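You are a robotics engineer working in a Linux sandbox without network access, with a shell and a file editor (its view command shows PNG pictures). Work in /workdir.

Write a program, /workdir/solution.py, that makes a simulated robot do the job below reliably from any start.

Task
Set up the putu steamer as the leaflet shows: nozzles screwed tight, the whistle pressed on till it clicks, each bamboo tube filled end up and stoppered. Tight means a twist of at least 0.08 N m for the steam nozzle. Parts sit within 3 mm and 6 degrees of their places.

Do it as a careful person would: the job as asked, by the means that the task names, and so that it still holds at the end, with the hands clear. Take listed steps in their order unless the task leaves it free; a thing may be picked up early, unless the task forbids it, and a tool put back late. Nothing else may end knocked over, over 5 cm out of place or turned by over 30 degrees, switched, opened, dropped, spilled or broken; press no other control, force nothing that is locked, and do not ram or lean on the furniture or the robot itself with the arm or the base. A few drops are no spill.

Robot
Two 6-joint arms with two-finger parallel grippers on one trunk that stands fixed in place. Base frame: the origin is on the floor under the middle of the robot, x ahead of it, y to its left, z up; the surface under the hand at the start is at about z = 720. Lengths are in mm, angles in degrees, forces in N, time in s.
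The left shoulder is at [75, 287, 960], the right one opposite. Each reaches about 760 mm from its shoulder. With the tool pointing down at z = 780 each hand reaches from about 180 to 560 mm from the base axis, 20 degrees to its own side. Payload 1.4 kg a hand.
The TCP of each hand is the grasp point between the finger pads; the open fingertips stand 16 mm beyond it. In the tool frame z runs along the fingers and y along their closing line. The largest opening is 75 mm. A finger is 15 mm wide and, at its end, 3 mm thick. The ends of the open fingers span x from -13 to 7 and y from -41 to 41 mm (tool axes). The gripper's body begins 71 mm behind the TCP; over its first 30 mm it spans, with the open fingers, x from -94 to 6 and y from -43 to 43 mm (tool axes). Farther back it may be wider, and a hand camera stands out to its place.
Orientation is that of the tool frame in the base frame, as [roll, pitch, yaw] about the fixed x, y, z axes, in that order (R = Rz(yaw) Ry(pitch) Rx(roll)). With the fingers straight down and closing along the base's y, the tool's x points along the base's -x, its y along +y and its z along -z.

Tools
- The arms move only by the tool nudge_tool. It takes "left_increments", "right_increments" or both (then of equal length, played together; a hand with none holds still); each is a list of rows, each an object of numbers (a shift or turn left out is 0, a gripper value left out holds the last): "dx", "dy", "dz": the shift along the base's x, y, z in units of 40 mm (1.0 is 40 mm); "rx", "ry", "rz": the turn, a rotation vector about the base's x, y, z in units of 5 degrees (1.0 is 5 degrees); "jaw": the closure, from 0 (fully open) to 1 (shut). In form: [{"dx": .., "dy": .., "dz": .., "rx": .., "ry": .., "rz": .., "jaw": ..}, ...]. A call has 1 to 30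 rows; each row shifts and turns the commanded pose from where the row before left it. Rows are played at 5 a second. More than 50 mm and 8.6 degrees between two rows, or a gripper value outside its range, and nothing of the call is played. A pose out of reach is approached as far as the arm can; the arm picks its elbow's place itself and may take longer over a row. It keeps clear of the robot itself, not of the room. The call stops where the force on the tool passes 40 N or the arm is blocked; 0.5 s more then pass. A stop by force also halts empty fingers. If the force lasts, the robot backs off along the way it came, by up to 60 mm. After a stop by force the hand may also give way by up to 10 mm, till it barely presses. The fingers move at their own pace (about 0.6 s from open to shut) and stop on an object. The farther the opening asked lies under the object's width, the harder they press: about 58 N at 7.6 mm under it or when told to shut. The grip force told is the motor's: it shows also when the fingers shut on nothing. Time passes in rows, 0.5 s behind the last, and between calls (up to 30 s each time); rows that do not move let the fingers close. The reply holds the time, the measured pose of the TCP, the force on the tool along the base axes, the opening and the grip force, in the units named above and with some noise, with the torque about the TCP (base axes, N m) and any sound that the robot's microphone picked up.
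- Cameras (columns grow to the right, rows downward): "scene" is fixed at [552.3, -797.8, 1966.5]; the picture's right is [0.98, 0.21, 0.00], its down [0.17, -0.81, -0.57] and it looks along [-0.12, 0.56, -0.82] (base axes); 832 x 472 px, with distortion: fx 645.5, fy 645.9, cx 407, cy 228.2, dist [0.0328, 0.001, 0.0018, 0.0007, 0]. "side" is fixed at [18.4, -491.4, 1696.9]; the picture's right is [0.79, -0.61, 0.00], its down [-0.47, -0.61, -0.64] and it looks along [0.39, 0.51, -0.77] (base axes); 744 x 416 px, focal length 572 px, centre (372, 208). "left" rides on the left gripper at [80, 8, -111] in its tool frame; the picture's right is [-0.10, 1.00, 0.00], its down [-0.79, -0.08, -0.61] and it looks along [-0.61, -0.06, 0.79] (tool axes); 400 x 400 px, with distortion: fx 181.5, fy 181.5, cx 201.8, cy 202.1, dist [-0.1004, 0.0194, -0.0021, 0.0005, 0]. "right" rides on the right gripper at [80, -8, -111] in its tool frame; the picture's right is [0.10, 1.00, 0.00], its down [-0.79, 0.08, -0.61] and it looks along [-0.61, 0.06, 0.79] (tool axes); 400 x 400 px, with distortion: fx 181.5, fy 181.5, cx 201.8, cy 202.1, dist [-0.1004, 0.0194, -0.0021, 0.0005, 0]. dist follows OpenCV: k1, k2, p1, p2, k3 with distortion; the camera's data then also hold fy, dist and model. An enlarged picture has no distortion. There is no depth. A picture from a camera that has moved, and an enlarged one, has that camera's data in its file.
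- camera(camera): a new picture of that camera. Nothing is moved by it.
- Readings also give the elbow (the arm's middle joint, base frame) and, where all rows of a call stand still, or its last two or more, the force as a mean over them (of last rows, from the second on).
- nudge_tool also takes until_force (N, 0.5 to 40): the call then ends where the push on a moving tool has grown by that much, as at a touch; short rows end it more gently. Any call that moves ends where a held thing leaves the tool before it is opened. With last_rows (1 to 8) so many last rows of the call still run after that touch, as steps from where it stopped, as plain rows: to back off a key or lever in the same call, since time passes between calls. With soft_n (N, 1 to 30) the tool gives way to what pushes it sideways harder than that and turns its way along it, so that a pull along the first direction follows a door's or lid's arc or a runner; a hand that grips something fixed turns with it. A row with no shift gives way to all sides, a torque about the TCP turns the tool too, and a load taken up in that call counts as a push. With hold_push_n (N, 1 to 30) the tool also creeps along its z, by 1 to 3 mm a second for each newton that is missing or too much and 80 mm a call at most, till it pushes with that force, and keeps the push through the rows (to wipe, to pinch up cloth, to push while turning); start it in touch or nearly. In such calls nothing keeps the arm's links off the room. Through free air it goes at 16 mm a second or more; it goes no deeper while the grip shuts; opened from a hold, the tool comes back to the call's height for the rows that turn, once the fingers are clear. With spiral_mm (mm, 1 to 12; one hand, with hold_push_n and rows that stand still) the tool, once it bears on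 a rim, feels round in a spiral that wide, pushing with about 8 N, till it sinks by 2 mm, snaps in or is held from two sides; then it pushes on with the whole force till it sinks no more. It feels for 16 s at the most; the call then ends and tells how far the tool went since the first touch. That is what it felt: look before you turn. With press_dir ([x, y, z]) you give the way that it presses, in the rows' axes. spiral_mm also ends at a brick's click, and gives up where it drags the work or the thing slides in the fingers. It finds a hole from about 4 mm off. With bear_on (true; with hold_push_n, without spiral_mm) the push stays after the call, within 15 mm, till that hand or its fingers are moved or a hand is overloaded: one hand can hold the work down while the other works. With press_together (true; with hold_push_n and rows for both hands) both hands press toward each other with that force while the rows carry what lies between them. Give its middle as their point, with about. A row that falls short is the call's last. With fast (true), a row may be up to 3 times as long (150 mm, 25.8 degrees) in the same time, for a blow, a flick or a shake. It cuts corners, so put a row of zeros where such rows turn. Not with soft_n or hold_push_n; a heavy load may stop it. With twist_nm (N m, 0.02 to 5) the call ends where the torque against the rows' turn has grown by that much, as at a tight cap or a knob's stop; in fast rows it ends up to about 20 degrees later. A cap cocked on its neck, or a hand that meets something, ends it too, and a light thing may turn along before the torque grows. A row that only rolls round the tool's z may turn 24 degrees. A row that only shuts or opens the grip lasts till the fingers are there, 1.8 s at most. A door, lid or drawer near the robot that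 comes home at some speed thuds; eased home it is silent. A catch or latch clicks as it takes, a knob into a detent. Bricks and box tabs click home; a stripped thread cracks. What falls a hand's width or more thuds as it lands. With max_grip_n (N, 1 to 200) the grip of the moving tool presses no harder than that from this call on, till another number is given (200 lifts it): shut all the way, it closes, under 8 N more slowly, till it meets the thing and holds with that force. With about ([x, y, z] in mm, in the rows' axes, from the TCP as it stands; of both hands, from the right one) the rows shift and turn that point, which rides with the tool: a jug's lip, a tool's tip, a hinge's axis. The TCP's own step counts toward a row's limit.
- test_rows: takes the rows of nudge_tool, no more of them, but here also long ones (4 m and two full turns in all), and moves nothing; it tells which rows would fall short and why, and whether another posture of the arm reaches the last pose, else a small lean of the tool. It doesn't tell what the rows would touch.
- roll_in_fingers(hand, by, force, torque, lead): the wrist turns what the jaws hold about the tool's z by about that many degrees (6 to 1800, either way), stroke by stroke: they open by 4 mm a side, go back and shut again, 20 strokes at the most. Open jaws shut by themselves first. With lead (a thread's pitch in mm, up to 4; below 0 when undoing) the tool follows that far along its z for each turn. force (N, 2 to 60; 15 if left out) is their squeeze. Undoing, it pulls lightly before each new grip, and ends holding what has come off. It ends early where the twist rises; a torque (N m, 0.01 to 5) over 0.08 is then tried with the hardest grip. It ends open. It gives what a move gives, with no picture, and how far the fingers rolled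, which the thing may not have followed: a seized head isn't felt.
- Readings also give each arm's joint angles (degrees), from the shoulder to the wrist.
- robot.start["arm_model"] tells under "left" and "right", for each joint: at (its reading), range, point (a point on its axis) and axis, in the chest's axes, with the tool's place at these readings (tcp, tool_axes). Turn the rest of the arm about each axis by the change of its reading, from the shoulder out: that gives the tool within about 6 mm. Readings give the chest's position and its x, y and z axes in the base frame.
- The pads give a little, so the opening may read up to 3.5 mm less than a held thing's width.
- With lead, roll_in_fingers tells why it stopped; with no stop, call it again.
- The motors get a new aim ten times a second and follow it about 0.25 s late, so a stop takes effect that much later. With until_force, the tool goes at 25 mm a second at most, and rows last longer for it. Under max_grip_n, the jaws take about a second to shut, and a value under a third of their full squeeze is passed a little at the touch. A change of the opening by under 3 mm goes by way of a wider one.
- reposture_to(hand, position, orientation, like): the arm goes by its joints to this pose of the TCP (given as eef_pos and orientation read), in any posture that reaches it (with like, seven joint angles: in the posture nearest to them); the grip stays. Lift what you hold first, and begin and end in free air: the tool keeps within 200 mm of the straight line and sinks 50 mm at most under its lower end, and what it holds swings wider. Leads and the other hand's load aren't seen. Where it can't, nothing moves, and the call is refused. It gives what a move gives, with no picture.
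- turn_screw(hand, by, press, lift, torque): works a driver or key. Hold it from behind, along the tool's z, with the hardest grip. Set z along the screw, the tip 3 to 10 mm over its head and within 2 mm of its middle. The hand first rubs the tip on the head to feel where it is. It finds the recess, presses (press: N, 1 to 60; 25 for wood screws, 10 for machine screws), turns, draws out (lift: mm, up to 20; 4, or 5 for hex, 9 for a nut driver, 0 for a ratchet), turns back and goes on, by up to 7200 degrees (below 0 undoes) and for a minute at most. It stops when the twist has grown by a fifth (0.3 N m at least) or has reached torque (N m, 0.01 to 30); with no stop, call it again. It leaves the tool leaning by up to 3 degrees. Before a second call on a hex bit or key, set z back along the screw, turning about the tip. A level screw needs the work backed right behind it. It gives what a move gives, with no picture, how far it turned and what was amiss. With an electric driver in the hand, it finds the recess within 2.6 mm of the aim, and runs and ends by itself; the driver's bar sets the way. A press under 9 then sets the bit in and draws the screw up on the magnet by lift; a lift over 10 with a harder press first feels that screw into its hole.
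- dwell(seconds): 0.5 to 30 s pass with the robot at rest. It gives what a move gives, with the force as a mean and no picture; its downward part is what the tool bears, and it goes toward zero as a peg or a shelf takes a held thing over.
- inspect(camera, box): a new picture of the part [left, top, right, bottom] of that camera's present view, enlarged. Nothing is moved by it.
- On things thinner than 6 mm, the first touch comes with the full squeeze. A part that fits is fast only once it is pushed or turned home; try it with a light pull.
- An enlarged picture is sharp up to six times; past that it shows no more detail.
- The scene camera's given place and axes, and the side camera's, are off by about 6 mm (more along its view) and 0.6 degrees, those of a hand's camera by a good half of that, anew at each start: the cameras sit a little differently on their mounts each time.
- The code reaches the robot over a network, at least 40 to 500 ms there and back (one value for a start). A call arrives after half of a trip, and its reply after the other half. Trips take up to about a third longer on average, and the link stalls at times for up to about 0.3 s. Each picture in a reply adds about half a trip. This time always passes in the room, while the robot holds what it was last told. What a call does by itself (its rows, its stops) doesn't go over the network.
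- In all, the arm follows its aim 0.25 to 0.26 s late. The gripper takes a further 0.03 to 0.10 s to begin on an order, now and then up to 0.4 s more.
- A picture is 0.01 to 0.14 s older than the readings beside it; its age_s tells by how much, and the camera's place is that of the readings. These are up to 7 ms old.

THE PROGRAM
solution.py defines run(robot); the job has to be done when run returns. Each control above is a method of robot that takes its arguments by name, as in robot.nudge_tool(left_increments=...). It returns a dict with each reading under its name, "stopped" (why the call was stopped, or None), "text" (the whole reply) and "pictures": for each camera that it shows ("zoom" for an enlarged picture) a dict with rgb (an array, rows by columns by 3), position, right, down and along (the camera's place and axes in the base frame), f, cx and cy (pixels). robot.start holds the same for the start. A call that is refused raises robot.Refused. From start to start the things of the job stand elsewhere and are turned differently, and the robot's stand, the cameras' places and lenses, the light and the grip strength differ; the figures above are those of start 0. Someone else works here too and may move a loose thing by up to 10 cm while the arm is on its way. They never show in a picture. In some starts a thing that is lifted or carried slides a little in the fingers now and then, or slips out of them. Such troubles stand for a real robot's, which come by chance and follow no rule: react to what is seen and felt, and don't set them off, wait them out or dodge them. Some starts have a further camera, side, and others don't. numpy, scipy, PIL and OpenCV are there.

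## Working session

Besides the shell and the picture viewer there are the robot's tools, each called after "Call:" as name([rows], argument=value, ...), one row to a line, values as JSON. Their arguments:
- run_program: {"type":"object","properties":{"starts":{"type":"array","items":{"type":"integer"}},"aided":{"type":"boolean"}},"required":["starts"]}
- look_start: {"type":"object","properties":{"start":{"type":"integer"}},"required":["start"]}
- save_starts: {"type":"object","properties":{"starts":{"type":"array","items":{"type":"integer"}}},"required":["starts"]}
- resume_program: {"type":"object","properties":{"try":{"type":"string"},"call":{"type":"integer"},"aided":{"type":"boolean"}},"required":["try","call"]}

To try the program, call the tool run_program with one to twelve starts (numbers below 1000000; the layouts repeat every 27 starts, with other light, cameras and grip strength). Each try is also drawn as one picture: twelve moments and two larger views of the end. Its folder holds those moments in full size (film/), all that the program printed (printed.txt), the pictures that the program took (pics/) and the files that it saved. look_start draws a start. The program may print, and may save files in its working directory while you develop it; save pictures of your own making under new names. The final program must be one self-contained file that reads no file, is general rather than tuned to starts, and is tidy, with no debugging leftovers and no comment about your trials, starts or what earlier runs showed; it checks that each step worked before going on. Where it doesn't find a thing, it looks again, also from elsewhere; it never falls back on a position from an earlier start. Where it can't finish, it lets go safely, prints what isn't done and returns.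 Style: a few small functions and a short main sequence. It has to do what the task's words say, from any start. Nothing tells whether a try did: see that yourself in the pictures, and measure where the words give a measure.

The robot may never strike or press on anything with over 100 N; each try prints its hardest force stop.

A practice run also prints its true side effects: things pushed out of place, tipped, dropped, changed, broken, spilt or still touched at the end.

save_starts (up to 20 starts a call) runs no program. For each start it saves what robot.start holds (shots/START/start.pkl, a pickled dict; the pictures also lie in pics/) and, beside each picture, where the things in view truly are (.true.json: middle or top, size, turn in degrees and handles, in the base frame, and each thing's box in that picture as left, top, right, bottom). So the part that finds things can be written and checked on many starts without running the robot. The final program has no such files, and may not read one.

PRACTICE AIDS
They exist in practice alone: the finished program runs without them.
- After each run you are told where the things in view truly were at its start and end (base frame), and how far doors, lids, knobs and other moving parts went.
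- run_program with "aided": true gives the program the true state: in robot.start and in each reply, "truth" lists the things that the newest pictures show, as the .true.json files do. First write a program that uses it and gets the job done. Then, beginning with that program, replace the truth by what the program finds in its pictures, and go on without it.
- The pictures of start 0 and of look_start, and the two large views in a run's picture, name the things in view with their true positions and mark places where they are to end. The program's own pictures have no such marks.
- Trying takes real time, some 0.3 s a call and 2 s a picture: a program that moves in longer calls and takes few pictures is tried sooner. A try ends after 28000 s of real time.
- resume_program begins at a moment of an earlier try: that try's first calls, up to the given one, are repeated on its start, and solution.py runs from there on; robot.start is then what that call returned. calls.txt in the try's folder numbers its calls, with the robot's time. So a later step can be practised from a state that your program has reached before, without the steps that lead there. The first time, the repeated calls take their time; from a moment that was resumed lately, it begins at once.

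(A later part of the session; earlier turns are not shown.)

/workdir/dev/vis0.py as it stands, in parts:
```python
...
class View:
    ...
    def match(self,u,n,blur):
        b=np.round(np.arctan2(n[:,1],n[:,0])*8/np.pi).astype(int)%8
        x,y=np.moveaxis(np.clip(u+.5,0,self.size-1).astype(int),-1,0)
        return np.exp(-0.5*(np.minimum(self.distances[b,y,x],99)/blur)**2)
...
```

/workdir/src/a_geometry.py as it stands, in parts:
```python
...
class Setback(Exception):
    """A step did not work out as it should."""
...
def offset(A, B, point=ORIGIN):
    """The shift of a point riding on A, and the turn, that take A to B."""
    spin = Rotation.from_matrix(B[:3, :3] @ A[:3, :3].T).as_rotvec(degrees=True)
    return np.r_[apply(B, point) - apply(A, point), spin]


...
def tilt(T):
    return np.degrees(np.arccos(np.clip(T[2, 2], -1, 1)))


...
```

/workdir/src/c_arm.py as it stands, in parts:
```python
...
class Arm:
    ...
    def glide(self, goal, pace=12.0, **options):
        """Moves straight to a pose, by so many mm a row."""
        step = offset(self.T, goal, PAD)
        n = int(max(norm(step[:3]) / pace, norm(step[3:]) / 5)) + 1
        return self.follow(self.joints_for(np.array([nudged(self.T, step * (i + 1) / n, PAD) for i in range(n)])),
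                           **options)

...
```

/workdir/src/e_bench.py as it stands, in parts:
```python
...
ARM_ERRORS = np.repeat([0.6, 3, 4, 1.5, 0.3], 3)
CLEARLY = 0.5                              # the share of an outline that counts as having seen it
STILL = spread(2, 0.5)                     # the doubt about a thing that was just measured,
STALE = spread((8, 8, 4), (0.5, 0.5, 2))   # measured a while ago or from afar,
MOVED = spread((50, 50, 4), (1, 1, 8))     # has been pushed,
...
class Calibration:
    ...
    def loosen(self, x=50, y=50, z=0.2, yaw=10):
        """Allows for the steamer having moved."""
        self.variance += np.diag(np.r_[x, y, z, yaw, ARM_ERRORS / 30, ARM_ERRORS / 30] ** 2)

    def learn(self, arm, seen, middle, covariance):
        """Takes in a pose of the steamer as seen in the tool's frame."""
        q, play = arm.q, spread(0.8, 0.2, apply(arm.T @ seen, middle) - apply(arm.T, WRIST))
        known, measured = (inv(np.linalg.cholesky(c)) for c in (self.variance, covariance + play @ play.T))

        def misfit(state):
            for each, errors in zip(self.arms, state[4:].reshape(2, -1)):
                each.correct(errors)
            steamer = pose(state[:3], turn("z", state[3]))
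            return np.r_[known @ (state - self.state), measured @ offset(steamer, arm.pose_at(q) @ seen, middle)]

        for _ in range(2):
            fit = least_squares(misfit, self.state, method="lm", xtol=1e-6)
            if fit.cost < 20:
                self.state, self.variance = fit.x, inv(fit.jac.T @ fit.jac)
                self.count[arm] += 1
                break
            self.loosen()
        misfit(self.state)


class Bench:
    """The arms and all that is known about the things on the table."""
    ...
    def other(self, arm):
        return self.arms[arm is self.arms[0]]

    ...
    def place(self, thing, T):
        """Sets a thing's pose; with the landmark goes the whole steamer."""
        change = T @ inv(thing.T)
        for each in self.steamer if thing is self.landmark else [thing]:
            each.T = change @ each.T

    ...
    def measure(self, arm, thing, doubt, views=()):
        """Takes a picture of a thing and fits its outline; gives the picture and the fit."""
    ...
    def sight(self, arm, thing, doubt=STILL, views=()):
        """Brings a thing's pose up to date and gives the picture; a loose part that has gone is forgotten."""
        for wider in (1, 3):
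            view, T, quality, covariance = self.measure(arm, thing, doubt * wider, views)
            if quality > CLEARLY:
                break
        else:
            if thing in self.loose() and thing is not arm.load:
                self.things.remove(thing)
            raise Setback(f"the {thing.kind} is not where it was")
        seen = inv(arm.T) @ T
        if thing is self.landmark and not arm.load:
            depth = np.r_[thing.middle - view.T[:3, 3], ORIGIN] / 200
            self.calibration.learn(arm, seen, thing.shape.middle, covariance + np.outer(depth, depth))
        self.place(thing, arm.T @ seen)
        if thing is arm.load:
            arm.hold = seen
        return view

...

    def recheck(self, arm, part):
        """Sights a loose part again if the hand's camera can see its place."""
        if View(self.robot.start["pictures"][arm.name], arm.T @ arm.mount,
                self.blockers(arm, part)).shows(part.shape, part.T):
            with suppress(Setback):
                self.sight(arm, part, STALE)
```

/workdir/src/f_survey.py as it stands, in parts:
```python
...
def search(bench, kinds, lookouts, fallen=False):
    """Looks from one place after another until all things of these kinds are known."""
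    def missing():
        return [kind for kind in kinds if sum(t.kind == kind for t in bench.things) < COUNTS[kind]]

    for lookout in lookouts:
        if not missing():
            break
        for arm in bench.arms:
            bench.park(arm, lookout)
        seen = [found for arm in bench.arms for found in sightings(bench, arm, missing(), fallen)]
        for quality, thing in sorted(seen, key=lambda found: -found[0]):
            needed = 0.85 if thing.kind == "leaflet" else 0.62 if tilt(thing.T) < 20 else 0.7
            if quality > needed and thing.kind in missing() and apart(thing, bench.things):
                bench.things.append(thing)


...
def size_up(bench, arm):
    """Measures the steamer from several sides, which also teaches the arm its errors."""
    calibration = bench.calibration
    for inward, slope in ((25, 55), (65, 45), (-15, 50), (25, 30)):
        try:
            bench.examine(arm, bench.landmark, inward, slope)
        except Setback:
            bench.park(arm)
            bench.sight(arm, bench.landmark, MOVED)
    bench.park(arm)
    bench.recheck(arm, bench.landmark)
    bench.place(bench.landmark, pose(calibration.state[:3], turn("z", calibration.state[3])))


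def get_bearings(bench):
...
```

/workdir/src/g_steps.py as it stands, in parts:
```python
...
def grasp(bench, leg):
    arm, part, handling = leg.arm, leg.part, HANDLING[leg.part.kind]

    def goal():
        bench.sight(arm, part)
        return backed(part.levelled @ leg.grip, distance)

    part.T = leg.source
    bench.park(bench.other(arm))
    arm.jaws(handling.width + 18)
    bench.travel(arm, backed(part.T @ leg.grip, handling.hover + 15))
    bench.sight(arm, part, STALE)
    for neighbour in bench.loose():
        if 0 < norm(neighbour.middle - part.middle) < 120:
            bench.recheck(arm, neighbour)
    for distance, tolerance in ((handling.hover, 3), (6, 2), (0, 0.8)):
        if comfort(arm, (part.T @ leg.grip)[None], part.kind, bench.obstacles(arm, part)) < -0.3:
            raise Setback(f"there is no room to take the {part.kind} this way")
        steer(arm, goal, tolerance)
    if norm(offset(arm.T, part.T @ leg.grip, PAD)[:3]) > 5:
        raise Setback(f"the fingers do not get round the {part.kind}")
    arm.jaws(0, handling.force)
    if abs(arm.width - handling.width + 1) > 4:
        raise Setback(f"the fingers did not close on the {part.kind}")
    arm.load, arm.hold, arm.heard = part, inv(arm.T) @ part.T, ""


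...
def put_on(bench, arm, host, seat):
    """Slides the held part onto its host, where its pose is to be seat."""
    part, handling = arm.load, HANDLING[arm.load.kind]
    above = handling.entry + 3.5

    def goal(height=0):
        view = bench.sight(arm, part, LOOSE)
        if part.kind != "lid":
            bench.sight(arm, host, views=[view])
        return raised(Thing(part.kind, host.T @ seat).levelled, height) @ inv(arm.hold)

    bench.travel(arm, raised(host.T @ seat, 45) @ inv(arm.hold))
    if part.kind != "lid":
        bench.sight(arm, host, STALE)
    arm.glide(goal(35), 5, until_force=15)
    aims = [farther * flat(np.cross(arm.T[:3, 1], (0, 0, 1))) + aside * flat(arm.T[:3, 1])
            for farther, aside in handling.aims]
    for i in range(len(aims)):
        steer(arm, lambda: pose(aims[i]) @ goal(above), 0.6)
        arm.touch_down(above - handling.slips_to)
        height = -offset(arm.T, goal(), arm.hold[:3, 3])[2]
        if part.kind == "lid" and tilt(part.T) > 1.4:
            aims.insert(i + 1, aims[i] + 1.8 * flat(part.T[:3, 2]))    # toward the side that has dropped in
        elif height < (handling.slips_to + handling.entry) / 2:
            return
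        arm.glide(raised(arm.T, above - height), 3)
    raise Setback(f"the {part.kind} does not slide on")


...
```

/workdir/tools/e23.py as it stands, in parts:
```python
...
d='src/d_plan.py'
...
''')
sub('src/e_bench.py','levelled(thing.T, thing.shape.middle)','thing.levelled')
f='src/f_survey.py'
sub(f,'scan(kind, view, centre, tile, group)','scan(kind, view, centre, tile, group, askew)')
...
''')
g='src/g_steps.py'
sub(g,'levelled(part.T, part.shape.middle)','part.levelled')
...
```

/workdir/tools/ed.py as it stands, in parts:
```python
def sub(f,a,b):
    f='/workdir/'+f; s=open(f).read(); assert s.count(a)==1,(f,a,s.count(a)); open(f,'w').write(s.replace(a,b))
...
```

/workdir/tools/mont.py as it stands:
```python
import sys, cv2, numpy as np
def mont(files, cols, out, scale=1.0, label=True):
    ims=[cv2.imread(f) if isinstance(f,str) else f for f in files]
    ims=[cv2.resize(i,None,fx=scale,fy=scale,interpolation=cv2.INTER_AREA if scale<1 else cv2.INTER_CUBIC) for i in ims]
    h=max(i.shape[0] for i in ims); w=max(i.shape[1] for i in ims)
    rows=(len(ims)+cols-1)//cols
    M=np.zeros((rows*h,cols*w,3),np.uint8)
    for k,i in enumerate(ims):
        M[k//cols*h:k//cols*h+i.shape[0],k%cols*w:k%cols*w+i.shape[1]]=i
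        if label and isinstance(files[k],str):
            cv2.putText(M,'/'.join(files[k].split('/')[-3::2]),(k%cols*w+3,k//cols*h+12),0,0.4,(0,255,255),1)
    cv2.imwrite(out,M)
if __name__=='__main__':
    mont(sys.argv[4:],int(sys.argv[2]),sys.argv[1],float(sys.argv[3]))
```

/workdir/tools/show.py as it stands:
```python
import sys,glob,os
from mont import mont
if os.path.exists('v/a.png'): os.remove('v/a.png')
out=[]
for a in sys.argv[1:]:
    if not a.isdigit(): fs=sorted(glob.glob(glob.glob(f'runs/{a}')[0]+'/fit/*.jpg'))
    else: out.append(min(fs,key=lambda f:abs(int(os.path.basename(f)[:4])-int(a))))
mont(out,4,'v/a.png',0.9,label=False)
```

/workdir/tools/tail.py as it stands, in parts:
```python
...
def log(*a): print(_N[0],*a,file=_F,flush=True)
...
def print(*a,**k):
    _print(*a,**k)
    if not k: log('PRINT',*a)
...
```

```bash
cd /workdir; grep -E " see (lid|boiler)|SEEN|PLAN|PRINT" runs/030_start109/log.txt | awk '$1<=395' | sed "s/ sd\[[^]]*\]//; s/  */ /g" | cut -c1-150; ls runs/030_start109
```

```text
16 see boiler q0.84 at[500.2 -7.8 698.2] tilt3.3 d[-2.7 2.6 2.4 0.1 3.3 0.2]
17 see boiler q0.61 at[682.5 416.8 708.9] tilt5.3 d[ 23.6 -13.6 15.6 -1.8 -5. -2.5]
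18 see boiler q0.55 at[195.1 646.3 747. ] tilt1.5 d[ 0.1 0.4 0.8 -1.4 0.3 -0.7]
19 see boiler q0.43 at[808.6 444. 656. ] tilt7.3 d[-21. -2.9 -38.3 -5.7 4.6 6.6]
19 SEEN l bo0.84(-1)
24 see boiler q0.77 at[528. -1.9 704.2] tilt0.3 d[-6.5 -9.5 7.5 0.1 0.3 -0.2]
25 see boiler q0.56 at[ 978. -626.6 706.4] tilt1.5 d[22.5 32.5 12.3 0.8 -1.2 4. ]
25 SEEN r bo0.77(-1)
27 see boiler q0.46 at[563.1 -14.6 713.7] tilt4.3 d[57.8 -7.8 15.5 1.7 -4. -1.4]
28 see boiler q0.54 at[563.9 -14.8 713.3] tilt6.5 d[56.9 -7.6 14.9 1.1 -6.4 -1.5]
30 see boiler q0.86 at[542.5 -7.6 720.1] tilt7.7 d[ 4.6 -2.2 3. 0.4 7.7 1. ]
32 see boiler q0.87 at[551.6 2. 713.8] tilt6.3 d[ 7.8 8.3 -6.2 2.3 5.9 -0.3]
34 see boiler q0.86 at[551.3 -8.7 702.7] tilt6.7 d[ 0.3 -9.9 -11.2 1.1 6.6 -1.3]
36 see boiler q0.81 at[527.5 -51.8 720. ] tilt7.4 d[-24.3 -39.3 17.3 -4.1 6.1 1.7]
38 see boiler q0.80 at[566.9 -25.8 721.5] tilt1.3 d[ 24.6 -20. 2.3 -0.5 -1.2 0.6]
40 see boiler q0.79 at[559.3 -22.9 718.4] tilt1.9 d[-2.2 2.9 -0.7 0.9 1.7 0.3]
42 see boiler q0.79 at[564.4 -22.3 720.2] tilt0.6 d[ 2.4 -1.4 1. -0.6 -0.1 -0.5]
44 see boiler q0.81 at[563.6 -22.5 721. ] tilt0.6 d[-0.5 -0.7 1.3 -0.5 -0.4 -0.1]
46 see boiler q0.70 at[560.1 -21.2 711.1] tilt0.4 d[-3.7 1.9 -9.2 -0.3 -0.2 0.4]
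54 SEEN l tr0.90(-1)
61 SEEN r tr0.78(-1)
69 SEEN l le0.64(-1) le0.48(-1)
75 SEEN r le0.96(-1)
82 see lid q0.73 at[669.7 107.8 737.4] tilt4.4 d[-4.6 0.6 0.7 -0.8 0.8 -1.1]
83 see lid q0.78 at[473.8 334.4 718.4] tilt7.8 d[ 10.5 -1.3 -18.4 -4.4 -0. -1.6]
84 see lid q0.51 at[492.4 8.6 728.4] tilt0.7 d[ 3.6 -3.9 -7.4 0.7 -0.3 0.2]
85 see lid q0.61 at[281.5 626.4 728.1] tilt8.2 d[ 5. 2.8 -4.6 0.8 1.9 0.9]
85 SEEN l li0.73(-1) li0.78(-1) li0.51(-1) li0.61(-1)
90 see lid q0.52 at[ 302.3 -662.6 740.9] tilt2.2 d[-2.6 1.1 1.9 -0. 2.2 1.2]
91 see lid q0.39 at[ 529.7 -662.1 733.8] tilt1.0 d[-0.1 -0.8 -0.8 0.4 0.9 -0.1]
92 see lid q0.37 at[ 679.7 -657.2 735.4] tilt1.5 d[ 0.7 0.8 1. 1.2 -0.8 -0.1]
92 SEEN r li0.52(-1)
112 SEEN l no0.59(-1) no0.77(-1) no0.59(-1)
146 SEEN r tu0.90(-1) tu0.91(-1) tu0.91(-1) tu0.67(-1) tu0.68(-1) tu0.67(-1) st0.85(-1) wh0.86(-1) no0.77(-1) st0.82(-1) st0.79(-1) st0.53(-1) st0.50(
161 SEEN l no0.61(-1)
174 SEEN r
192 SEEN l no0.88(-1) no0.87(-1) no0.82(-1) no0.81(-1)
204 SEEN r
204 PLAN lid left lean 42 merit 0.76 [461.6 313.9 744.5] [562.2 -21.4 802.1]
208 see lid q0.49 at[480.5 312.1 750. ] tilt6.9 d[18.6 -1.7 5.5 -0.3 -1.3 -0.9]
209 see lid q0.48 at[484.9 310.5 755.4] tilt8.6 d[23.5 -3.5 10.9 0.3 1. -0.5]
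209 PRINT Trying again: the lid is not where it was.
213 see boiler q0.87 at[546.5 -1.9 714.2] tilt6.7 d[-11.2 18.4 -5.3 1.6 6.5 -1.5]
215 see boiler q0.63 at[544.9 -7.8 719.5] tilt1.4 d[-5.7 -5.6 5.6 1.2 0.7 2.1]
217 see boiler q0.75 at[547.4 -4.7 715.7] tilt4.3 d[ 6.3 6.9 -4.5 0.9 4.2 -2.8]
219 see boiler q0.78 at[548.2 -7.7 709. ] tilt3.8 d[ 0.2 -3.5 -6.6 1.7 3.4 0.6]
223 see boiler q0.29 at[539.9 -10.1 710.2] tilt1.4 d[-10. -0.4 1.2 -1.1 1. 2.2]
224 see boiler q0.79 at[524.6 -54.9 728.8] tilt6.3 d[-22.6 -43.2 19.6 -4. 4.9 1. ]
240 see lid q0.58 at[288.9 621.4 726.6] tilt8.8 d[ 4.6 1.5 -3. 0.3 2. 1.2]
241 see lid q0.51 at[709.7 401.1 736.3] tilt6.2 d[ 3.2 6.8 -1.3 -4.1 -1.9 -1.8]
242 see lid q0.48 at[675. 172.8 740.9] tilt5.5 d[13.7 -7.6 12.2 1.9 2.2 -2.6]
242 SEEN l li0.58(-1) li0.51(-1) li0.48(-1)
247 see lid q0.45 at[ 304.9 -663.9 739.7] tilt3.2 d[ 3. -1.5 -0.1 -1.6 2.7 -1.2]
248 see lid q0.40 at[ 532.3 -661. 732.9] tilt2.2 d[ 1.7 -0.9 -2.2 2.2 0.2 0.9]
249 see lid q0.36 at[ 677.9 -657. 736.1] tilt0.1 d[-1. 0.4 0.9 -0. 0.1 -0.9]
250 see lid q0.35 at[ 673.6 -263.4 738. ] tilt2.3 d[ 0.5 15.2 2.7 3.6 -2.3 1. ]
250 SEEN r li0.45(-1)
257 see lid q0.66 at[475.7 332.8 724.8] tilt3.2 d[ 2.2 -1.9 -5.1 -0.2 -3.2 0.3]
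258 see lid q0.58 at[666.9 86.5 736.9] tilt10.6 d[ 2.9 7.9 0.9 -10.2 -2.7 -2.2]
259 see lid q0.45 at[694.7 403.3 726.6] tilt11.1 d[-2.6 -7.6 -7.9 2.2 0.7 -6. ]
259 SEEN l li0.66(-1) li0.58(-1) li0.45(-1)
264 see lid q0.51 at[ 830.5 -477.4 731.7] tilt0.4 d[16.6 -0.6 8.5 0.1 12.6 -0.4]
265 see lid q0.43 at[ 749.8 -276.8 738.7] tilt4.2 d[-1.8 3.4 1.9 0.3 0.1 -0.3]
265 SEEN r li0.51(-1)
282 SEEN l no0.59(-1) no0.56(-1)
294 SEEN r
309 SEEN l no0.60(-1)
322 SEEN r
339 SEEN l no0.87(-1) no0.84(-1) no0.53(-1)
352 SEEN r
352 PLAN lid left lean 33 merit 0.79 [470.9 325. 734.6] [544.3 -13. 802.4]
356 see lid q0.44 at[488.2 328. 742.1] tilt3.3 d[17.3 3.2 7.5 -1.1 0.2 -1.2]
357 see lid q0.64 at[503.3 348.3 724. ] tilt3.9 d[ 32.3 23.5 -10.5 -1. -0.4 -0.8]
358 see lid q0.67 at[504.7 347.4 722.4] tilt4.2 d[ 1.4 -0.7 -1.7 -0.5 -0.2 -0.6]
360 see lid q0.60 at[505.2 350.2 725.3] tilt4.5 d[ 0.4 2.9 2.9 -0.6 0.1 -1.1]
361 see lid q0.72 at[508.3 349.3 729.7] tilt5.0 d[ 3. -0.8 4.4 -0.1 -0.7 0.2]
363 see lid q0.53 at[505.6 351.4 732.7] tilt4.8 d[-2.5 2.2 3. -0.5 0.7 -0.4]
365 see lid q0.65 at[509.8 352.2 734.9] tilt4.9 d[ 4.1 0.8 2.3 -0. -0.2 0.2]
367 see lid q0.66 at[510.4 352.7 737.3] tilt4.8 d[ 0.6 0.5 2.4 -0.3 0.4 0.2]
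368 see lid q0.68 at[508.7 352.8 739.8] tilt4.9 d[-1.6 0.2 2.4 -0.4 0.3 -0.3]
370 see lid q0.68 at[509.6 353.6 742.1] tilt4.6 d[ 1.1 0.9 2.3 -0.2 0.9 0.1]
372 see lid q0.70 at[509.9 353.6 742.1] tilt4.5 d[ 0.4 0. 0. -0.1 0.4 -0.1]
374 see lid q0.72 at[510.2 353.4 743.4] tilt4.4 d[ 0.4 -0.2 1.3 -0. 0.5 -0. ]
378 see lid q0.77 at[506.3 351. 758. ] tilt5.5 d[ 2.4 -1.4 -6.2 0.1 3.3 -0.2]
380 see lid q0.86 at[546. -12. 841.9] tilt3.7 d[ 1.7 -0.7 -4. -1. 3.7 0.4]
382 see lid q0.86 at[542.9 -11. 832.8] tilt0.9 d[ 0.2 -0.2 -0.3 0. 0.2 -0.1]
384 see lid q0.86 at[542.7 -13.2 821.8] tilt0.2 d[-0. 0.2 -0. -0.2 0. -0.1]
386 see lid q0.86 at[544. -12.2 816.7] tilt0.2 d[-0. 0.2 0.2 -0.2 0. -0.1]
388 see lid q0.86 at[545. -13.2 816.5] tilt0.2 d[ 0.6 0. 0.1 -0.2 -0.1 0. ]
391 see lid q0.84 at[542.3 -12.8 806.6] tilt7.1 d[-2.5 -0.6 5.8 0.2 7.7 0.8]
393 see lid q0.87 at[539.8 -13.2 808.7] tilt8.4 d[ 0. 0.2 0.3 -0.3 0.5 0. ]
395 see lid q0.83 at[538.3 -10.1 812.9] tilt2.5 d[ 0.4 0.1 -0.2 -0.1 0.2 -0. ]
calls.txt
film
film.png
fit
fits.pkl
log.txt
moves.pkl
pics
printed.txt
solution.py
```

View /workdir/runs/030_start109/film.png

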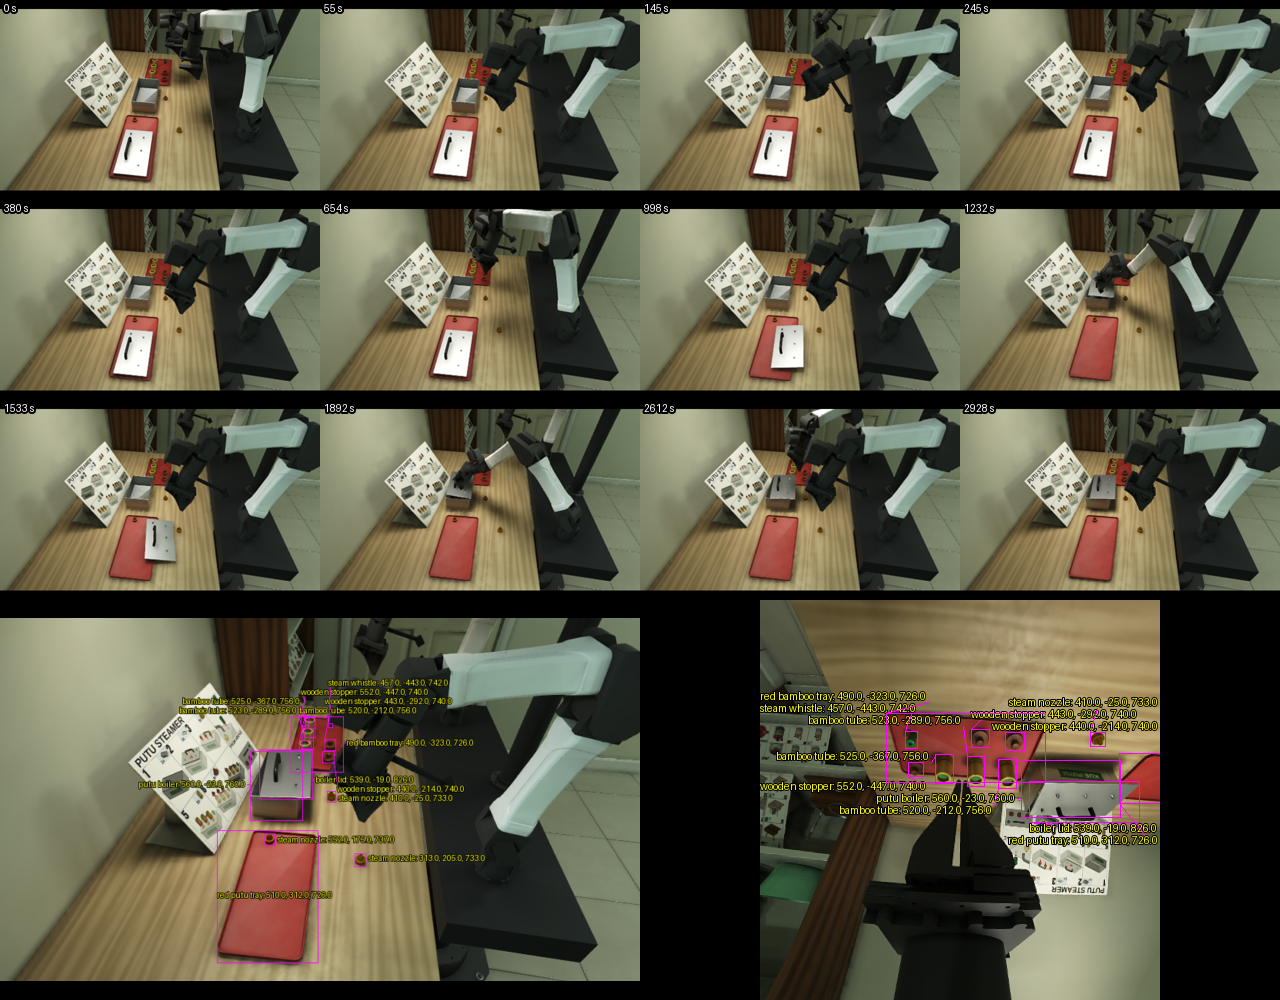

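```bash
cd /workdir; grep -E "learn| see boiler" runs/030_start109/log.txt | awk '$1>=27 && $1<=230' | sed "s/ sd\[[^]]*\]//; s/  */ /g" | cut -c1-170; python tools/show.py '030*109' 16 27 28 30 32 34 36 38
```

```text
27 see boiler q0.46 at[563.1 -14.6 713.7] tilt4.3 d[57.8 -7.8 15.5 1.7 -4. -1.4]
28 see boiler q0.54 at[563.9 -14.8 713.3] tilt6.5 d[56.9 -7.6 14.9 1.1 -6.4 -1.5]
28 learn 1 [541.4 -5.4 719.2 -0.6] [-0. -0.4 0.1 4. -4.5 1.1 -0. 0. 13.5 -0.3 -0.1 -1.9 0. 0.1 -0. ]
30 see boiler q0.86 at[542.5 -7.6 720.1] tilt7.7 d[ 4.6 -2.2 3. 0.4 7.7 1. ]
30 learn 1 [541.4 -5.4 719.2 -0.6] [-0. -0.4 0.1 4. -4.5 1.1 -0. 0. 13.5 -0.3 -0.1 -1.9 0. 0.1 -0. ]
32 see boiler q0.87 at[551.6 2. 713.8] tilt6.3 d[ 7.8 8.3 -6.2 2.3 5.9 -0.3]
32 learn 1 [541.4 -5.4 719.2 -0.6] [-0. -0.4 0.1 4. -4.5 1.1 -0. 0. 13.5 -0.3 -0.1 -1.9 0. 0.1 -0. ]
34 see boiler q0.86 at[551.3 -8.7 702.7] tilt6.7 d[ 0.3 -9.9 -11.2 1.1 6.6 -1.3]
34 learn 1 [541.4 -5.4 719.2 -0.6] [-0. -0.4 0.1 4. -4.5 1.1 -0. 0. 13.5 -0.3 -0.1 -1.9 0. 0.1 -0. ]
36 see boiler q0.81 at[527.5 -51.8 720. ] tilt7.4 d[-24.3 -39.3 17.3 -4.1 6.1 1.7]
36 learn 1 [541.4 -5.4 719.2 -0.6] [-0. -0.4 0.1 4. -4.5 1.1 -0. 0. 13.5 -0.3 -0.1 -1.9 0. 0.1 -0. ]
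38 see boiler q0.80 at[566.9 -25.8 721.5] tilt1.3 d[ 24.6 -20. 2.3 -0.5 -1.2 0.6]
38 learn 1 [562.6 -26.5 719.1 0.1] [ 0. 0. 0. 0.7 1. -0.5 -0. 0. 1. -0.1 0. -0.1 -0. 0. 0. ]
40 see boiler q0.79 at[559.3 -22.9 718.4] tilt1.9 d[-2.2 2.9 -0.7 0.9 1.7 0.3]
40 learn 2 [563. -21.2 719.2 2.6] [ 0. -0.1 -0.1 0.1 1.3 1.9 -0. 0. -0.2 -0.4 0.2 0.2 0.1 0.4 -0. ]
42 see boiler q0.79 at[564.4 -22.3 720.2] tilt0.6 d[ 2.4 -1.4 1. -0.6 -0.1 -0.5]
42 learn 3 [563.3 -21.1 719.2 2.3] [ 0. 0. -0.1 -0.2 1.4 1.7 -0. 0. -0.6 -0.7 -0.2 0.4 0.2 0.6 -0. ]
44 see boiler q0.81 at[563.6 -22.5 721. ] tilt0.6 d[-0.5 -0.7 1.3 -0.5 -0.4 -0.1]
44 learn 4 [563.5 -22.3 719.2 1.6] [ 0. -0.2 -0.2 0.2 1.3 1.1 -0. 0. -0.9 -0.6 -0.1 0.3 0.3 0.6 -0. ]
46 see boiler q0.70 at[560.1 -21.2 711.1] tilt0.4 d[-3.7 1.9 -9.2 -0.3 -0.2 0.4]
46 learn 5 [562.2 -21.4 719.1 1.4] [ 0. 0.8 -0.2 -0.6 1.4 0.8 -0. 0. 0.2 -0.7 0.4 -0.1 0.3 0.4 -0. ]
213 see boiler q0.87 at[546.5 -1.9 714.2] tilt6.7 d[-11.2 18.4 -5.3 1.6 6.5 -1.5]
213 learn 1 [562.2 -21.4 719.1 1.4] [-0. -0.4 0.1 4. -4.5 1.1 0. -0. 13.5 -0.3 -0.1 -1.9 0. 0.1 -0. ]
215 see boiler q0.63 at[544.9 -7.8 719.5] tilt1.4 d[-5.7 -5.6 5.6 1.2 0.7 2.1]
215 learn 2 [544.3 -13. 719.4 0.9] [ 0. -0.4 0.1 3.2 -5.5 0.3 0. -0. 11.6 -0. -0.2 -1.7 -0.1 0. -0. ]
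217 see boiler q0.75 at[547.4 -4.7 715.7] tilt4.3 d[ 6.3 6.9 -4.5 0.9 4.2 -2.8]
217 learn 2 [544.3 -13. 719.4 0.9] [ 0. -0.4 0.1 3.2 -5.5 0.3 0. -0. 11.6 -0. -0.2 -1.7 -0.1 0. -0. ]
219 see boiler q0.78 at[548.2 -7.7 709. ] tilt3.8 d[ 0.2 -3.5 -6.6 1.7 3.4 0.6]
219 learn 2 [544.3 -13. 719.4 0.9] [ 0. -0.4 0.1 3.2 -5.5 0.3 0. -0. 11.6 -0. -0.2 -1.7 -0.1 0. -0. ]
223 see boiler q0.29 at[539.9 -10.1 710.2] tilt1.4 d[-10. -0.4 1.2 -1.1 1. 2.2]
224 see boiler q0.79 at[524.6 -54.9 728.8] tilt6.3 d[-22.6 -43.2 19.6 -4. 4.9 1. ]
224 learn 2 [544.3 -13. 719.4 0.9] [ 0. -0.4 0.1 3.2 -5.5 0.3 0. -0. 11.6 -0. -0.2 -1.7 -0.1 0. -0. ]
```

View /workdir/v/a.png

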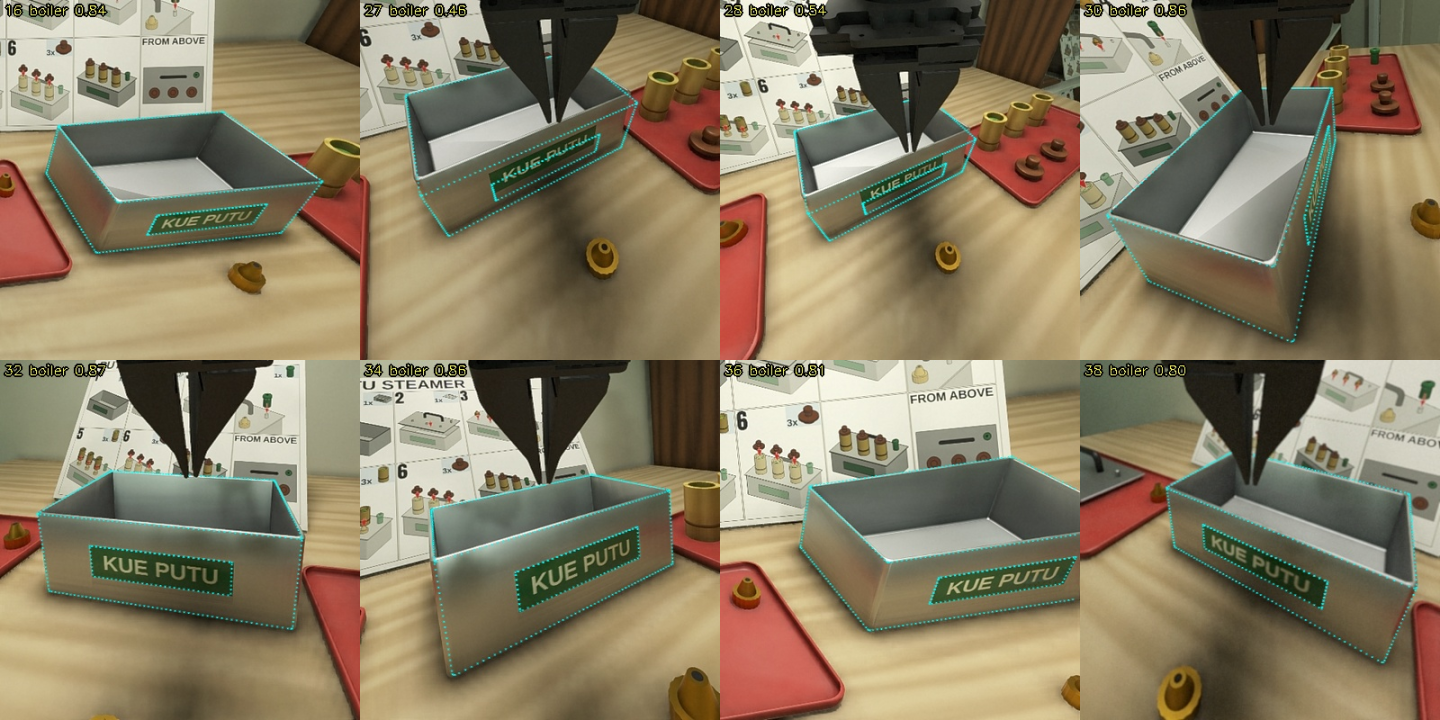

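```bash
cd /workdir; cat > tools/t30.py <<'E'
import glob,re,numpy as np,collections
R=collections.defaultdict(list)
for f in sorted(glob.glob('runs/0[23]*/log.txt')):
    L=open(f).read().split('\n'); last=None; prev={}
    for a,b in zip(L,L[1:]):
        m=re.match(r'(\d+)\s+see (boiler|lid) q([\d.]+).*tilt([\d.]+)',a)
        if m and 'learn' in b:
            st=b.split('learn')[1]
            R[m[2]].append((float(m[3]),float(m[4]),f.split('/')[1],int(m[1]),st==last)); last=st
for k,v in R.items():
    q=np.array([x[0] for x in v]); print(k,len(v),np.percentile(q,[0,1,2,5,10,25,50,90]))
    print(' low',[x for x in v if x[0]<.63][:25])
    print(' refused',[x[:4] for x in v if x[4]][:30])
E
python tools/t30.py; cat runs/030_start109/printed.txt | head -20
```

```text
boiler 436 [0.5    0.5805 0.63   0.73   0.76   0.8075 0.84   0.9   ]
 low [(0.61, 0.2, '027_start22', 318, False), (0.54, 6.5, '030_start109', 28, False), (0.6, 1.4, '030_start109', 749, False), (0.5, 0.7, '030_start109', 1262, False), (0.56, 3.3, '030_start109', 1270, True), (0.57, 3.0, '030_start109', 1276, True), (0.62, 1.5, '030_start109', 1279, False), (0.55, 0.4, '030_start109', 1281, False)]
 refused [(0.82, 1.9, '022_start14', 30), (0.79, 0.8, '027_start22', 36), (0.77, 0.7, '027_start22', 241), (0.68, 2.1, '027_start22', 243), (0.67, 1.9, '027_start22', 245), (0.86, 7.7, '030_start109', 30), (0.87, 6.3, '030_start109', 32), (0.86, 6.7, '030_start109', 34), (0.81, 7.4, '030_start109', 36), (0.75, 4.3, '030_start109', 217), (0.78, 3.8, '030_start109', 219), (0.79, 6.3, '030_start109', 224), (0.84, 5.8, '030_start109', 492), (0.73, 4.4, '030_start109', 496), (0.77, 3.7, '030_start109', 498), (0.77, 6.7, '030_start109', 502), (0.79, 5.4, '030_start109', 747), (0.74, 5.0, '030_start109', 751), (0.78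, 6.9, '030_start109', 757), (0.78, 5.0, '030_start109', 900), (0.88, 5.0, '030_start109', 904), (0.77, 3.4, '030_start109', 906), (0.77, 6.8, '030_start109', 910), (0.69, 1.4, '030_start109', 1078), (0.68, 9.1, '030_start109', 1083), (0.56, 3.3, '030_start109', 1270), (0.57, 3.0, '030_start109', 1276)]
lid 293 [0.58   0.6192 0.63   0.64   0.67   0.72   0.78   0.89  ]
 low [(0.58, 0.2, '020_start59', 1087, False), (0.62, 0.9, '027_start25', 392, False), (0.61, 0.3, '029_start52', 964, False), (0.62, 0.7, '029_start52', 1244, False), (0.61, 0.1, '030_start119', 965, False)]
 refused []
Trying again: the lid is not where it was.
Trying again: the lid does not slide on.
Trying again: the lid does not slide on.
Trying again: the lid is not where it was.
Trying again: the lid is not where it was.
Trying again: the lid is not where it was.
The lid seems out of reach.
Stopping: a lid could not be put on.
Not put on: lid, nozzle, nozzle, nozzle, whistle, tube, tube, tube, stopper, stopper, stopper
```

```bash
cd /workdir; grep -E " see (lid|boiler)|PLAN|PRINT|AFTER" runs/030_start109/log.txt | awk '$1>=1070' | sed "s/ sd\[[^]]*\]//; s/  */ /g" | cut -c1-120 | awk '!/q0\.[1-4]/ || ($1>1250 && $1<1260) || $1<1090'; python tools/show.py '030*109' 82 1080 1085 1257 1258 1262 1407 380
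```

```text
1070 see lid q0.74 at[546. -10.9 815.8] tilt1.2 d[ 0.1 0.3 0.2 -0.2 0.1 -0.2]
1072 see lid q0.74 at[548.7 -10.2 817. ] tilt0.1 d[-0.1 0.5 -0.2 -0. 0. -0. ]
1074 see lid q0.73 at[550. -11. 804.] tilt0.9 d[-0.5 0.1 0.6 -0.4 1. -0.2]
1078 see boiler q0.69 at[541.1 -13.7 694.8] tilt1.4 d[ -1.1 -4.5 -24.1 -0.6 1.3 -5.7]
1079 see lid q0.32 at[548.5 -11.7 793.9] tilt11.5 d[ -4.3 -0.4 -10.3 -2. -11.3 0.5]
1080 see lid q0.74 at[534.6 -11. 778.5] tilt6.5 d[-14. -0.2 -25.5 -0.1 6.5 0.2]
1080 AFTER lid [-8.4 2. 0.7 0.8 5.2 5.6] False
1082 see boiler q0.33 at[546.2 -31.7 717.9] tilt1.3 d[ 5. -18.7 23.1 0.7 1.1 5.4]
1083 see boiler q0.68 at[537.5 -35.2 728.7] tilt9.1 d[ 0.4 -17.8 33.3 -5.6 7.1 1.2]
1084 see lid q0.37 at[535.3 -8.2 784.3] tilt16.2 d[ 1.2 -0.3 5.3 13.4 2.7 -2.3]
1085 see lid q0.47 at[534.7 -8.5 791.5] tilt14.1 d[ 0.9 0.2 12.6 10.8 3.1 4.9]
1085 PRINT Trying again: the lid is not where it was.
1089 see boiler q0.39 at[548.8 -34.4 708. ] tilt0.9 d[ 6. -2.7 -20.1 -0.7 -0.5 5.3]
1110 see lid q0.53 at[295.5 607.6 732.1] tilt7.4 d[ 2. -0.2 -0.6 -0.2 1.3 0.6]
1116 see lid q0.50 at[ 306. -666. 735.7] tilt2.4 d[ 0.3 -1.1 -1. -0.3 2.4 0.4]
1117 see lid q0.58 at[ 959.5 -467.9 740. ] tilt0.9 d[ 3.5 2.2 2.7 -0.1 0.9 0.3]
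1126 see lid q0.57 at[669.6 339.3 734. ] tilt4.5 d[ 1.7 1.1 -7.4 -1.6 1.5 -1.6]
1127 see lid q0.56 at[672.8 105.6 734.8] tilt4.5 d[-4.3 -1.1 0.7 -2.3 -3.8 -1.5]
1134 see lid q0.50 at[ 830.8 -402.9 731.7] tilt7.2 d[-1.7 4.6 -3.6 -3.6 -3.8 1.7]
1142 see lid q0.50 at[708.4 426.1 736.4] tilt5.7 d[-8. 8. 1.3 -2.7 1.7 1. ]
1150 see lid q0.53 at[ 277.6 -670.8 742. ] tilt16.7 d[ 1.7 -6.1 3.5 -10.2 -3.1 1.1]
1243 see lid q0.70 at[531.4 -40.3 818.2] tilt8.2 d[-4.3 4.6 3.6 -0. 1.7 -0.8]
1244 see lid q0.57 at[587.1 378.1 809.7] tilt7.7 d[-0.5 2.7 -2.4 -0.6 3. 0.8]
1245 see lid q0.58 at[253.5 599.4 809.8] tilt6.0 d[4.4 0.6 0.4 0.6 2.6 1.6]
1246 see lid q0.65 at[658.4 179.6 810.3] tilt7.3 d[ 0.6 0.5 0.4 -3.9 -2.6 -5.1]
1247 see lid q0.50 at[602.6 279. 737.1] tilt2.2 d[-2.8 2. 1.5 1.8 -1.3 2.6]
1252 see lid q0.62 at[537.2 -18.4 806.4] tilt1.1 d[ 0.9 1.5 -1. -0.3 1.1 -0.4]
1253 see lid q0.35 at[ 676.1 -656. 737.4] tilt0.2 d[-2.2 1.5 2.6 -0. 0.2 -0.8]
1254 see lid q0.41 at[ 321.4 -614.4 808.4] tilt5.1 d[ 3.4 -0.2 2.2 -4.6 -2.2 1.4]
1254 PLAN lid right lean 42 merit 0.78 [531.4 -40.3 818.2] [547.7 -27. 810.6]
1257 see lid q0.42 at[538.7 -25.4 814.9] tilt7.9 d[ 7.3 14.8 -3.3 0.3 -0. -0.7]
1258 see lid q0.47 at[537.7 -25. 808. ] tilt7.5 d[ 6.2 15.2 -10.2 0.3 -0.6 -0.5]
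1258 PRINT Trying again: the lid is not where it was.
1262 see boiler q0.50 at[529.5 -22.2 739.3] tilt0.7 d[-13.1 9.5 11.2 -0.6 -0.3 6.7]
1270 see boiler q0.56 at[499.2 -59.7 757.5] tilt3.3 d[-28.6 -36.2 18.2 -2.5 2.1 -2. ]
1276 see boiler q0.57 at[499.8 -58.8 757.8] tilt3.0 d[ 0.4 0.8 0.2 -2.3 1.8 0.5]
1279 see boiler q0.62 at[556.4 -22.6 722.5] tilt1.5 d[ 54.4 35. -35.2 -0.5 -1.4 -4.4]
1281 see boiler q0.55 at[556.7 -20.9 719.2] tilt0.4 d[ 3.2 1.5 -0.5 0.4 -0.1 0. ]
1304 see lid q0.55 at[ 318.7 -666.1 735.9] tilt6.1 d[-7.6 -3.5 1.1 -6. -0.5 0.8]
1313 see lid q0.53 at[566.4 398.7 743.2] tilt16.5 d[-5.4 -4.7 4.8 0.1 8.6 1. ]
1314 see lid q0.56 at[670.8 337.6 733.8] tilt5.0 d[ 1.1 14.1 -7.1 -2.7 1.2 -2. ]
1315 see lid q0.64 at[683.5 82. 743. ] tilt13.4 d[ 12.5 -1.4 5.9 -10.1 -8.8 0.1]
1320 see lid q0.53 at[ 714.1 -649.6 745. ] tilt9.4 d[ 4.2 -0.3 2.7 -5.1 0.2 -1.6]
1405 PLAN lid right lean 41 merit -0.00 [667.3 80.5 757.5] [554.4 -22.8 801.7]
1407 see lid q0.51 at[683.6 85.3 763.2] tilt13.1 d[16.3 4.7 5.7 0.3 0.2 0.3]
1407 PLAN lid right lean 41 merit -0.00 [683.6 85.3 763.2] [554.4 -22.8 801.7]
1407 PRINT The lid seems out of reach.
1407 PRINT Stopping: a lid could not be put on.
1409 PRINT Not put on: lid, nozzle, nozzle, nozzle, whistle, tube, tube, tube, stopper, stopper, stopper
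```

View /workdir/v/a.png

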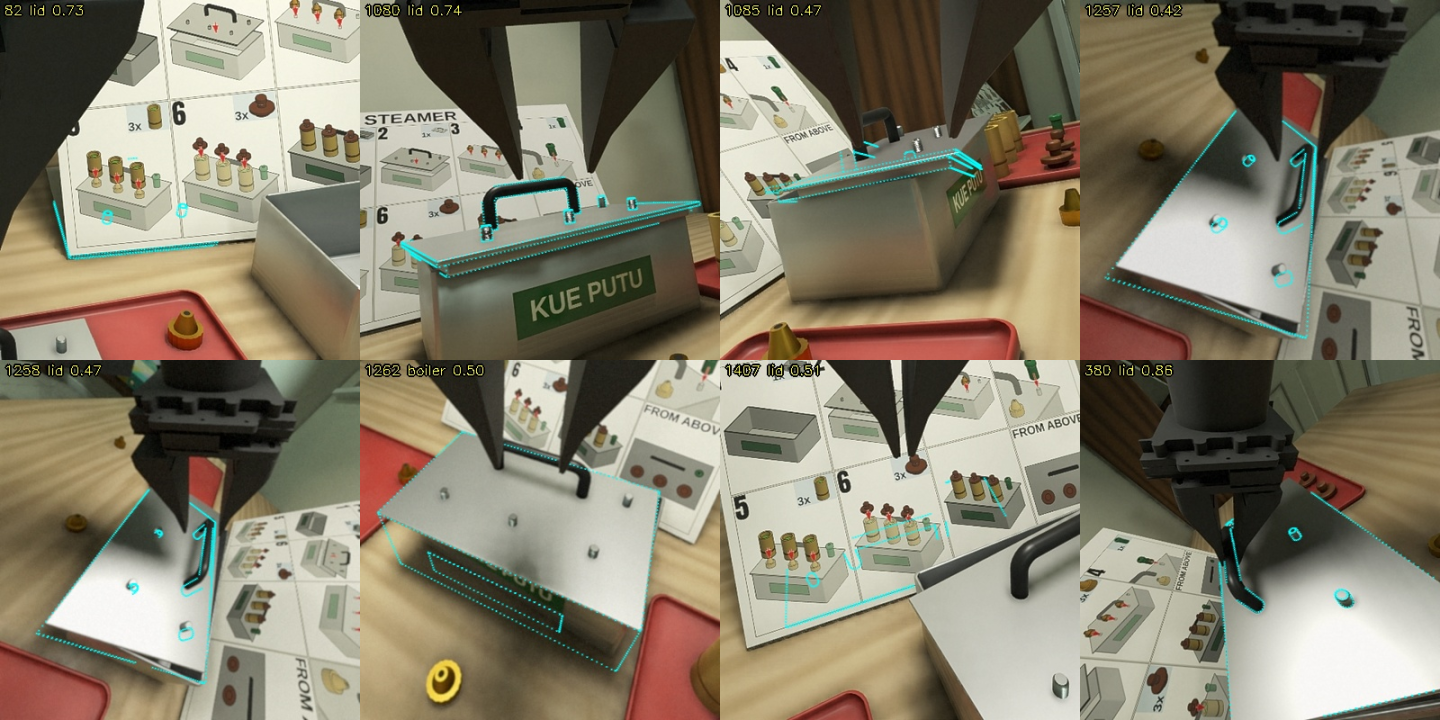

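```bash
cd /workdir; cp -r src dev/src_030; cat > tools/e31.py <<'E'
from ed import *
sub('src/e_bench.py','''CLEARLY = 0.5                              # the share of an outline that counts as having seen it
''','''CLEARLY = 0.5                              # the share of an outline that counts as having seen it,
SURELY = 0.62                              # and where it was not expected
''')
sub('src/e_bench.py','''    def learn(self, arm, seen, middle, covariance):
''','''    def distrust(self, arm):
        """Counts a sighting against the arm's estimated errors; once outvoted, they are estimated anew."""
        self.count[arm] = max(self.count[arm] - 1, 0)
        if not self.count[arm]:
            own = 4 + 15 * self.arms.index(arm) + np.arange(15)
            self.state[own] = self.variance[own] = self.variance[:, own] = 0
            self.variance[own, own] = ARM_ERRORS**2

    def learn(self, arm, seen, middle, covariance):
''')
sub('src/e_bench.py','''            self.loosen()
        misfit(self.state)
''','''            self.loosen()
        else:
            self.distrust(arm)
        misfit(self.state)
''')
sub('src/e_bench.py','''            if quality > CLEARLY:
                break
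''','''            if quality > (CLEARLY if norm(offset(thing.T, T)[:3]) < 25 else SURELY):
                break
''')
sub('src/e_bench.py','''        if thing is self.landmark and not arm.load:
''','''        if thing is self.landmark and not arm.load and quality > SURELY:
''')
sub('src/e_bench.py','''    def recheck(self, arm, part):
''','''    def is_elsewhere(self, arm, thing):
        _, T, quality, _ = self.measure(arm, thing, MOVED)
        return quality > SURELY and norm(offset(thing.T, T)[:2]) > 15

    def recheck(self, arm, part):
''')
sub('src/f_survey.py','else 0.62 if tilt','else SURELY if tilt')
sub('src/f_survey.py','''    for inward, slope in ((25, 55), (65, 45), (-15, 50), (25, 30)):
        try:
''','''    for i, (inward, slope) in enumerate(2 * [(25, 55), (65, 45), (-15, 50), (25, 30)]):
        if min(i, calibration.count[arm]) >= 4:
            break
        try:
''')
sub('src/g_steps.py','''    arm.load, arm.hold, arm.heard = part, inv(arm.T) @ part.T, ""
''','''    arm.load, arm.hold, arm.heard, leg.source = part, inv(arm.T) @ part.T, "", part.levelled
''')
sub('src/g_steps.py','''        bench.sight(arm, host, STALE)
    arm.glide(goal(35)''','''        bench.sight(arm, host, STALE)
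    elif bench.is_elsewhere(bench.other(arm), host):
        raise Setback("the boiler is not where it was")
    arm.glide(goal(35)''')
E
cat tools/ed.py; PYTHONPATH=tools python tools/e31.py; cat tools/build.sh; OMP_NUM_THREADS=1 tools/build.sh 2>&1 | tail -5
```

```text
def sub(f,a,b):
    f='/workdir/'+f; s=open(f).read(); assert s.count(a)==1,(f,a,s.count(a)); open(f,'w').write(s.replace(a,b))
def redef(f,start,end,new):
    f='/workdir/'+f; s=open(f).read(); i=s.index(start); j=s.index(end,i+1) if end else len(s); open(f,'w').write(s[:i]+new+s[j:])
#!/bin/bash
cd /workdir; cat src/*.py tools/tail.py $1 > solution.py && OMP_NUM_THREADS=1 python3 tools/smoke.py
Trying again: the nozzle does not sit in its place.
Trying again: the nozzle does not sit in its place.
Stopping: a nozzle could not be put on.
Not put on: nozzle, nozzle, nozzle, whistle, tube, tube, tube, stopper, stopper, stopper
['453 PRINT Trying again: the nozzle does not sit in its place.', '466 PRINT Stopping: a nozzle could not be put on.', '466 PRINT Not put on: nozzle, nozzle, nozzle, whistle, tube, tube, tube, stopper, stopper, stopper', '466 END cpu 13.259474773']
```

```bash
cd /workdir; cat > tools/e32.py <<'E'
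from ed import *
sub('src/f_survey.py','''    bench.recheck(arm, bench.landmark)
    bench.place(''','''    bench.recheck(arm, bench.landmark)
    if not calibration.count[arm]:
        raise Setback(f"the {arm.name} camera does not show the steamer well enough")
    bench.place(''')
E
PYTHONPATH=tools python tools/e32.py; OMP_NUM_THREADS=1 tools/build.sh 2>&1 | tail -2
```

```text
Not put on: nozzle, nozzle, nozzle, whistle, tube, tube, tube, stopper, stopper, stopper
['453 PRINT Trying again: the nozzle does not sit in its place.', '466 PRINT Stopping: a nozzle could not be put on.', '466 PRINT Not put on: nozzle, nozzle, nozzle, whistle, tube, tube, tube, stopper, stopper, stopper', '466 END cpu 13.150496999']
```

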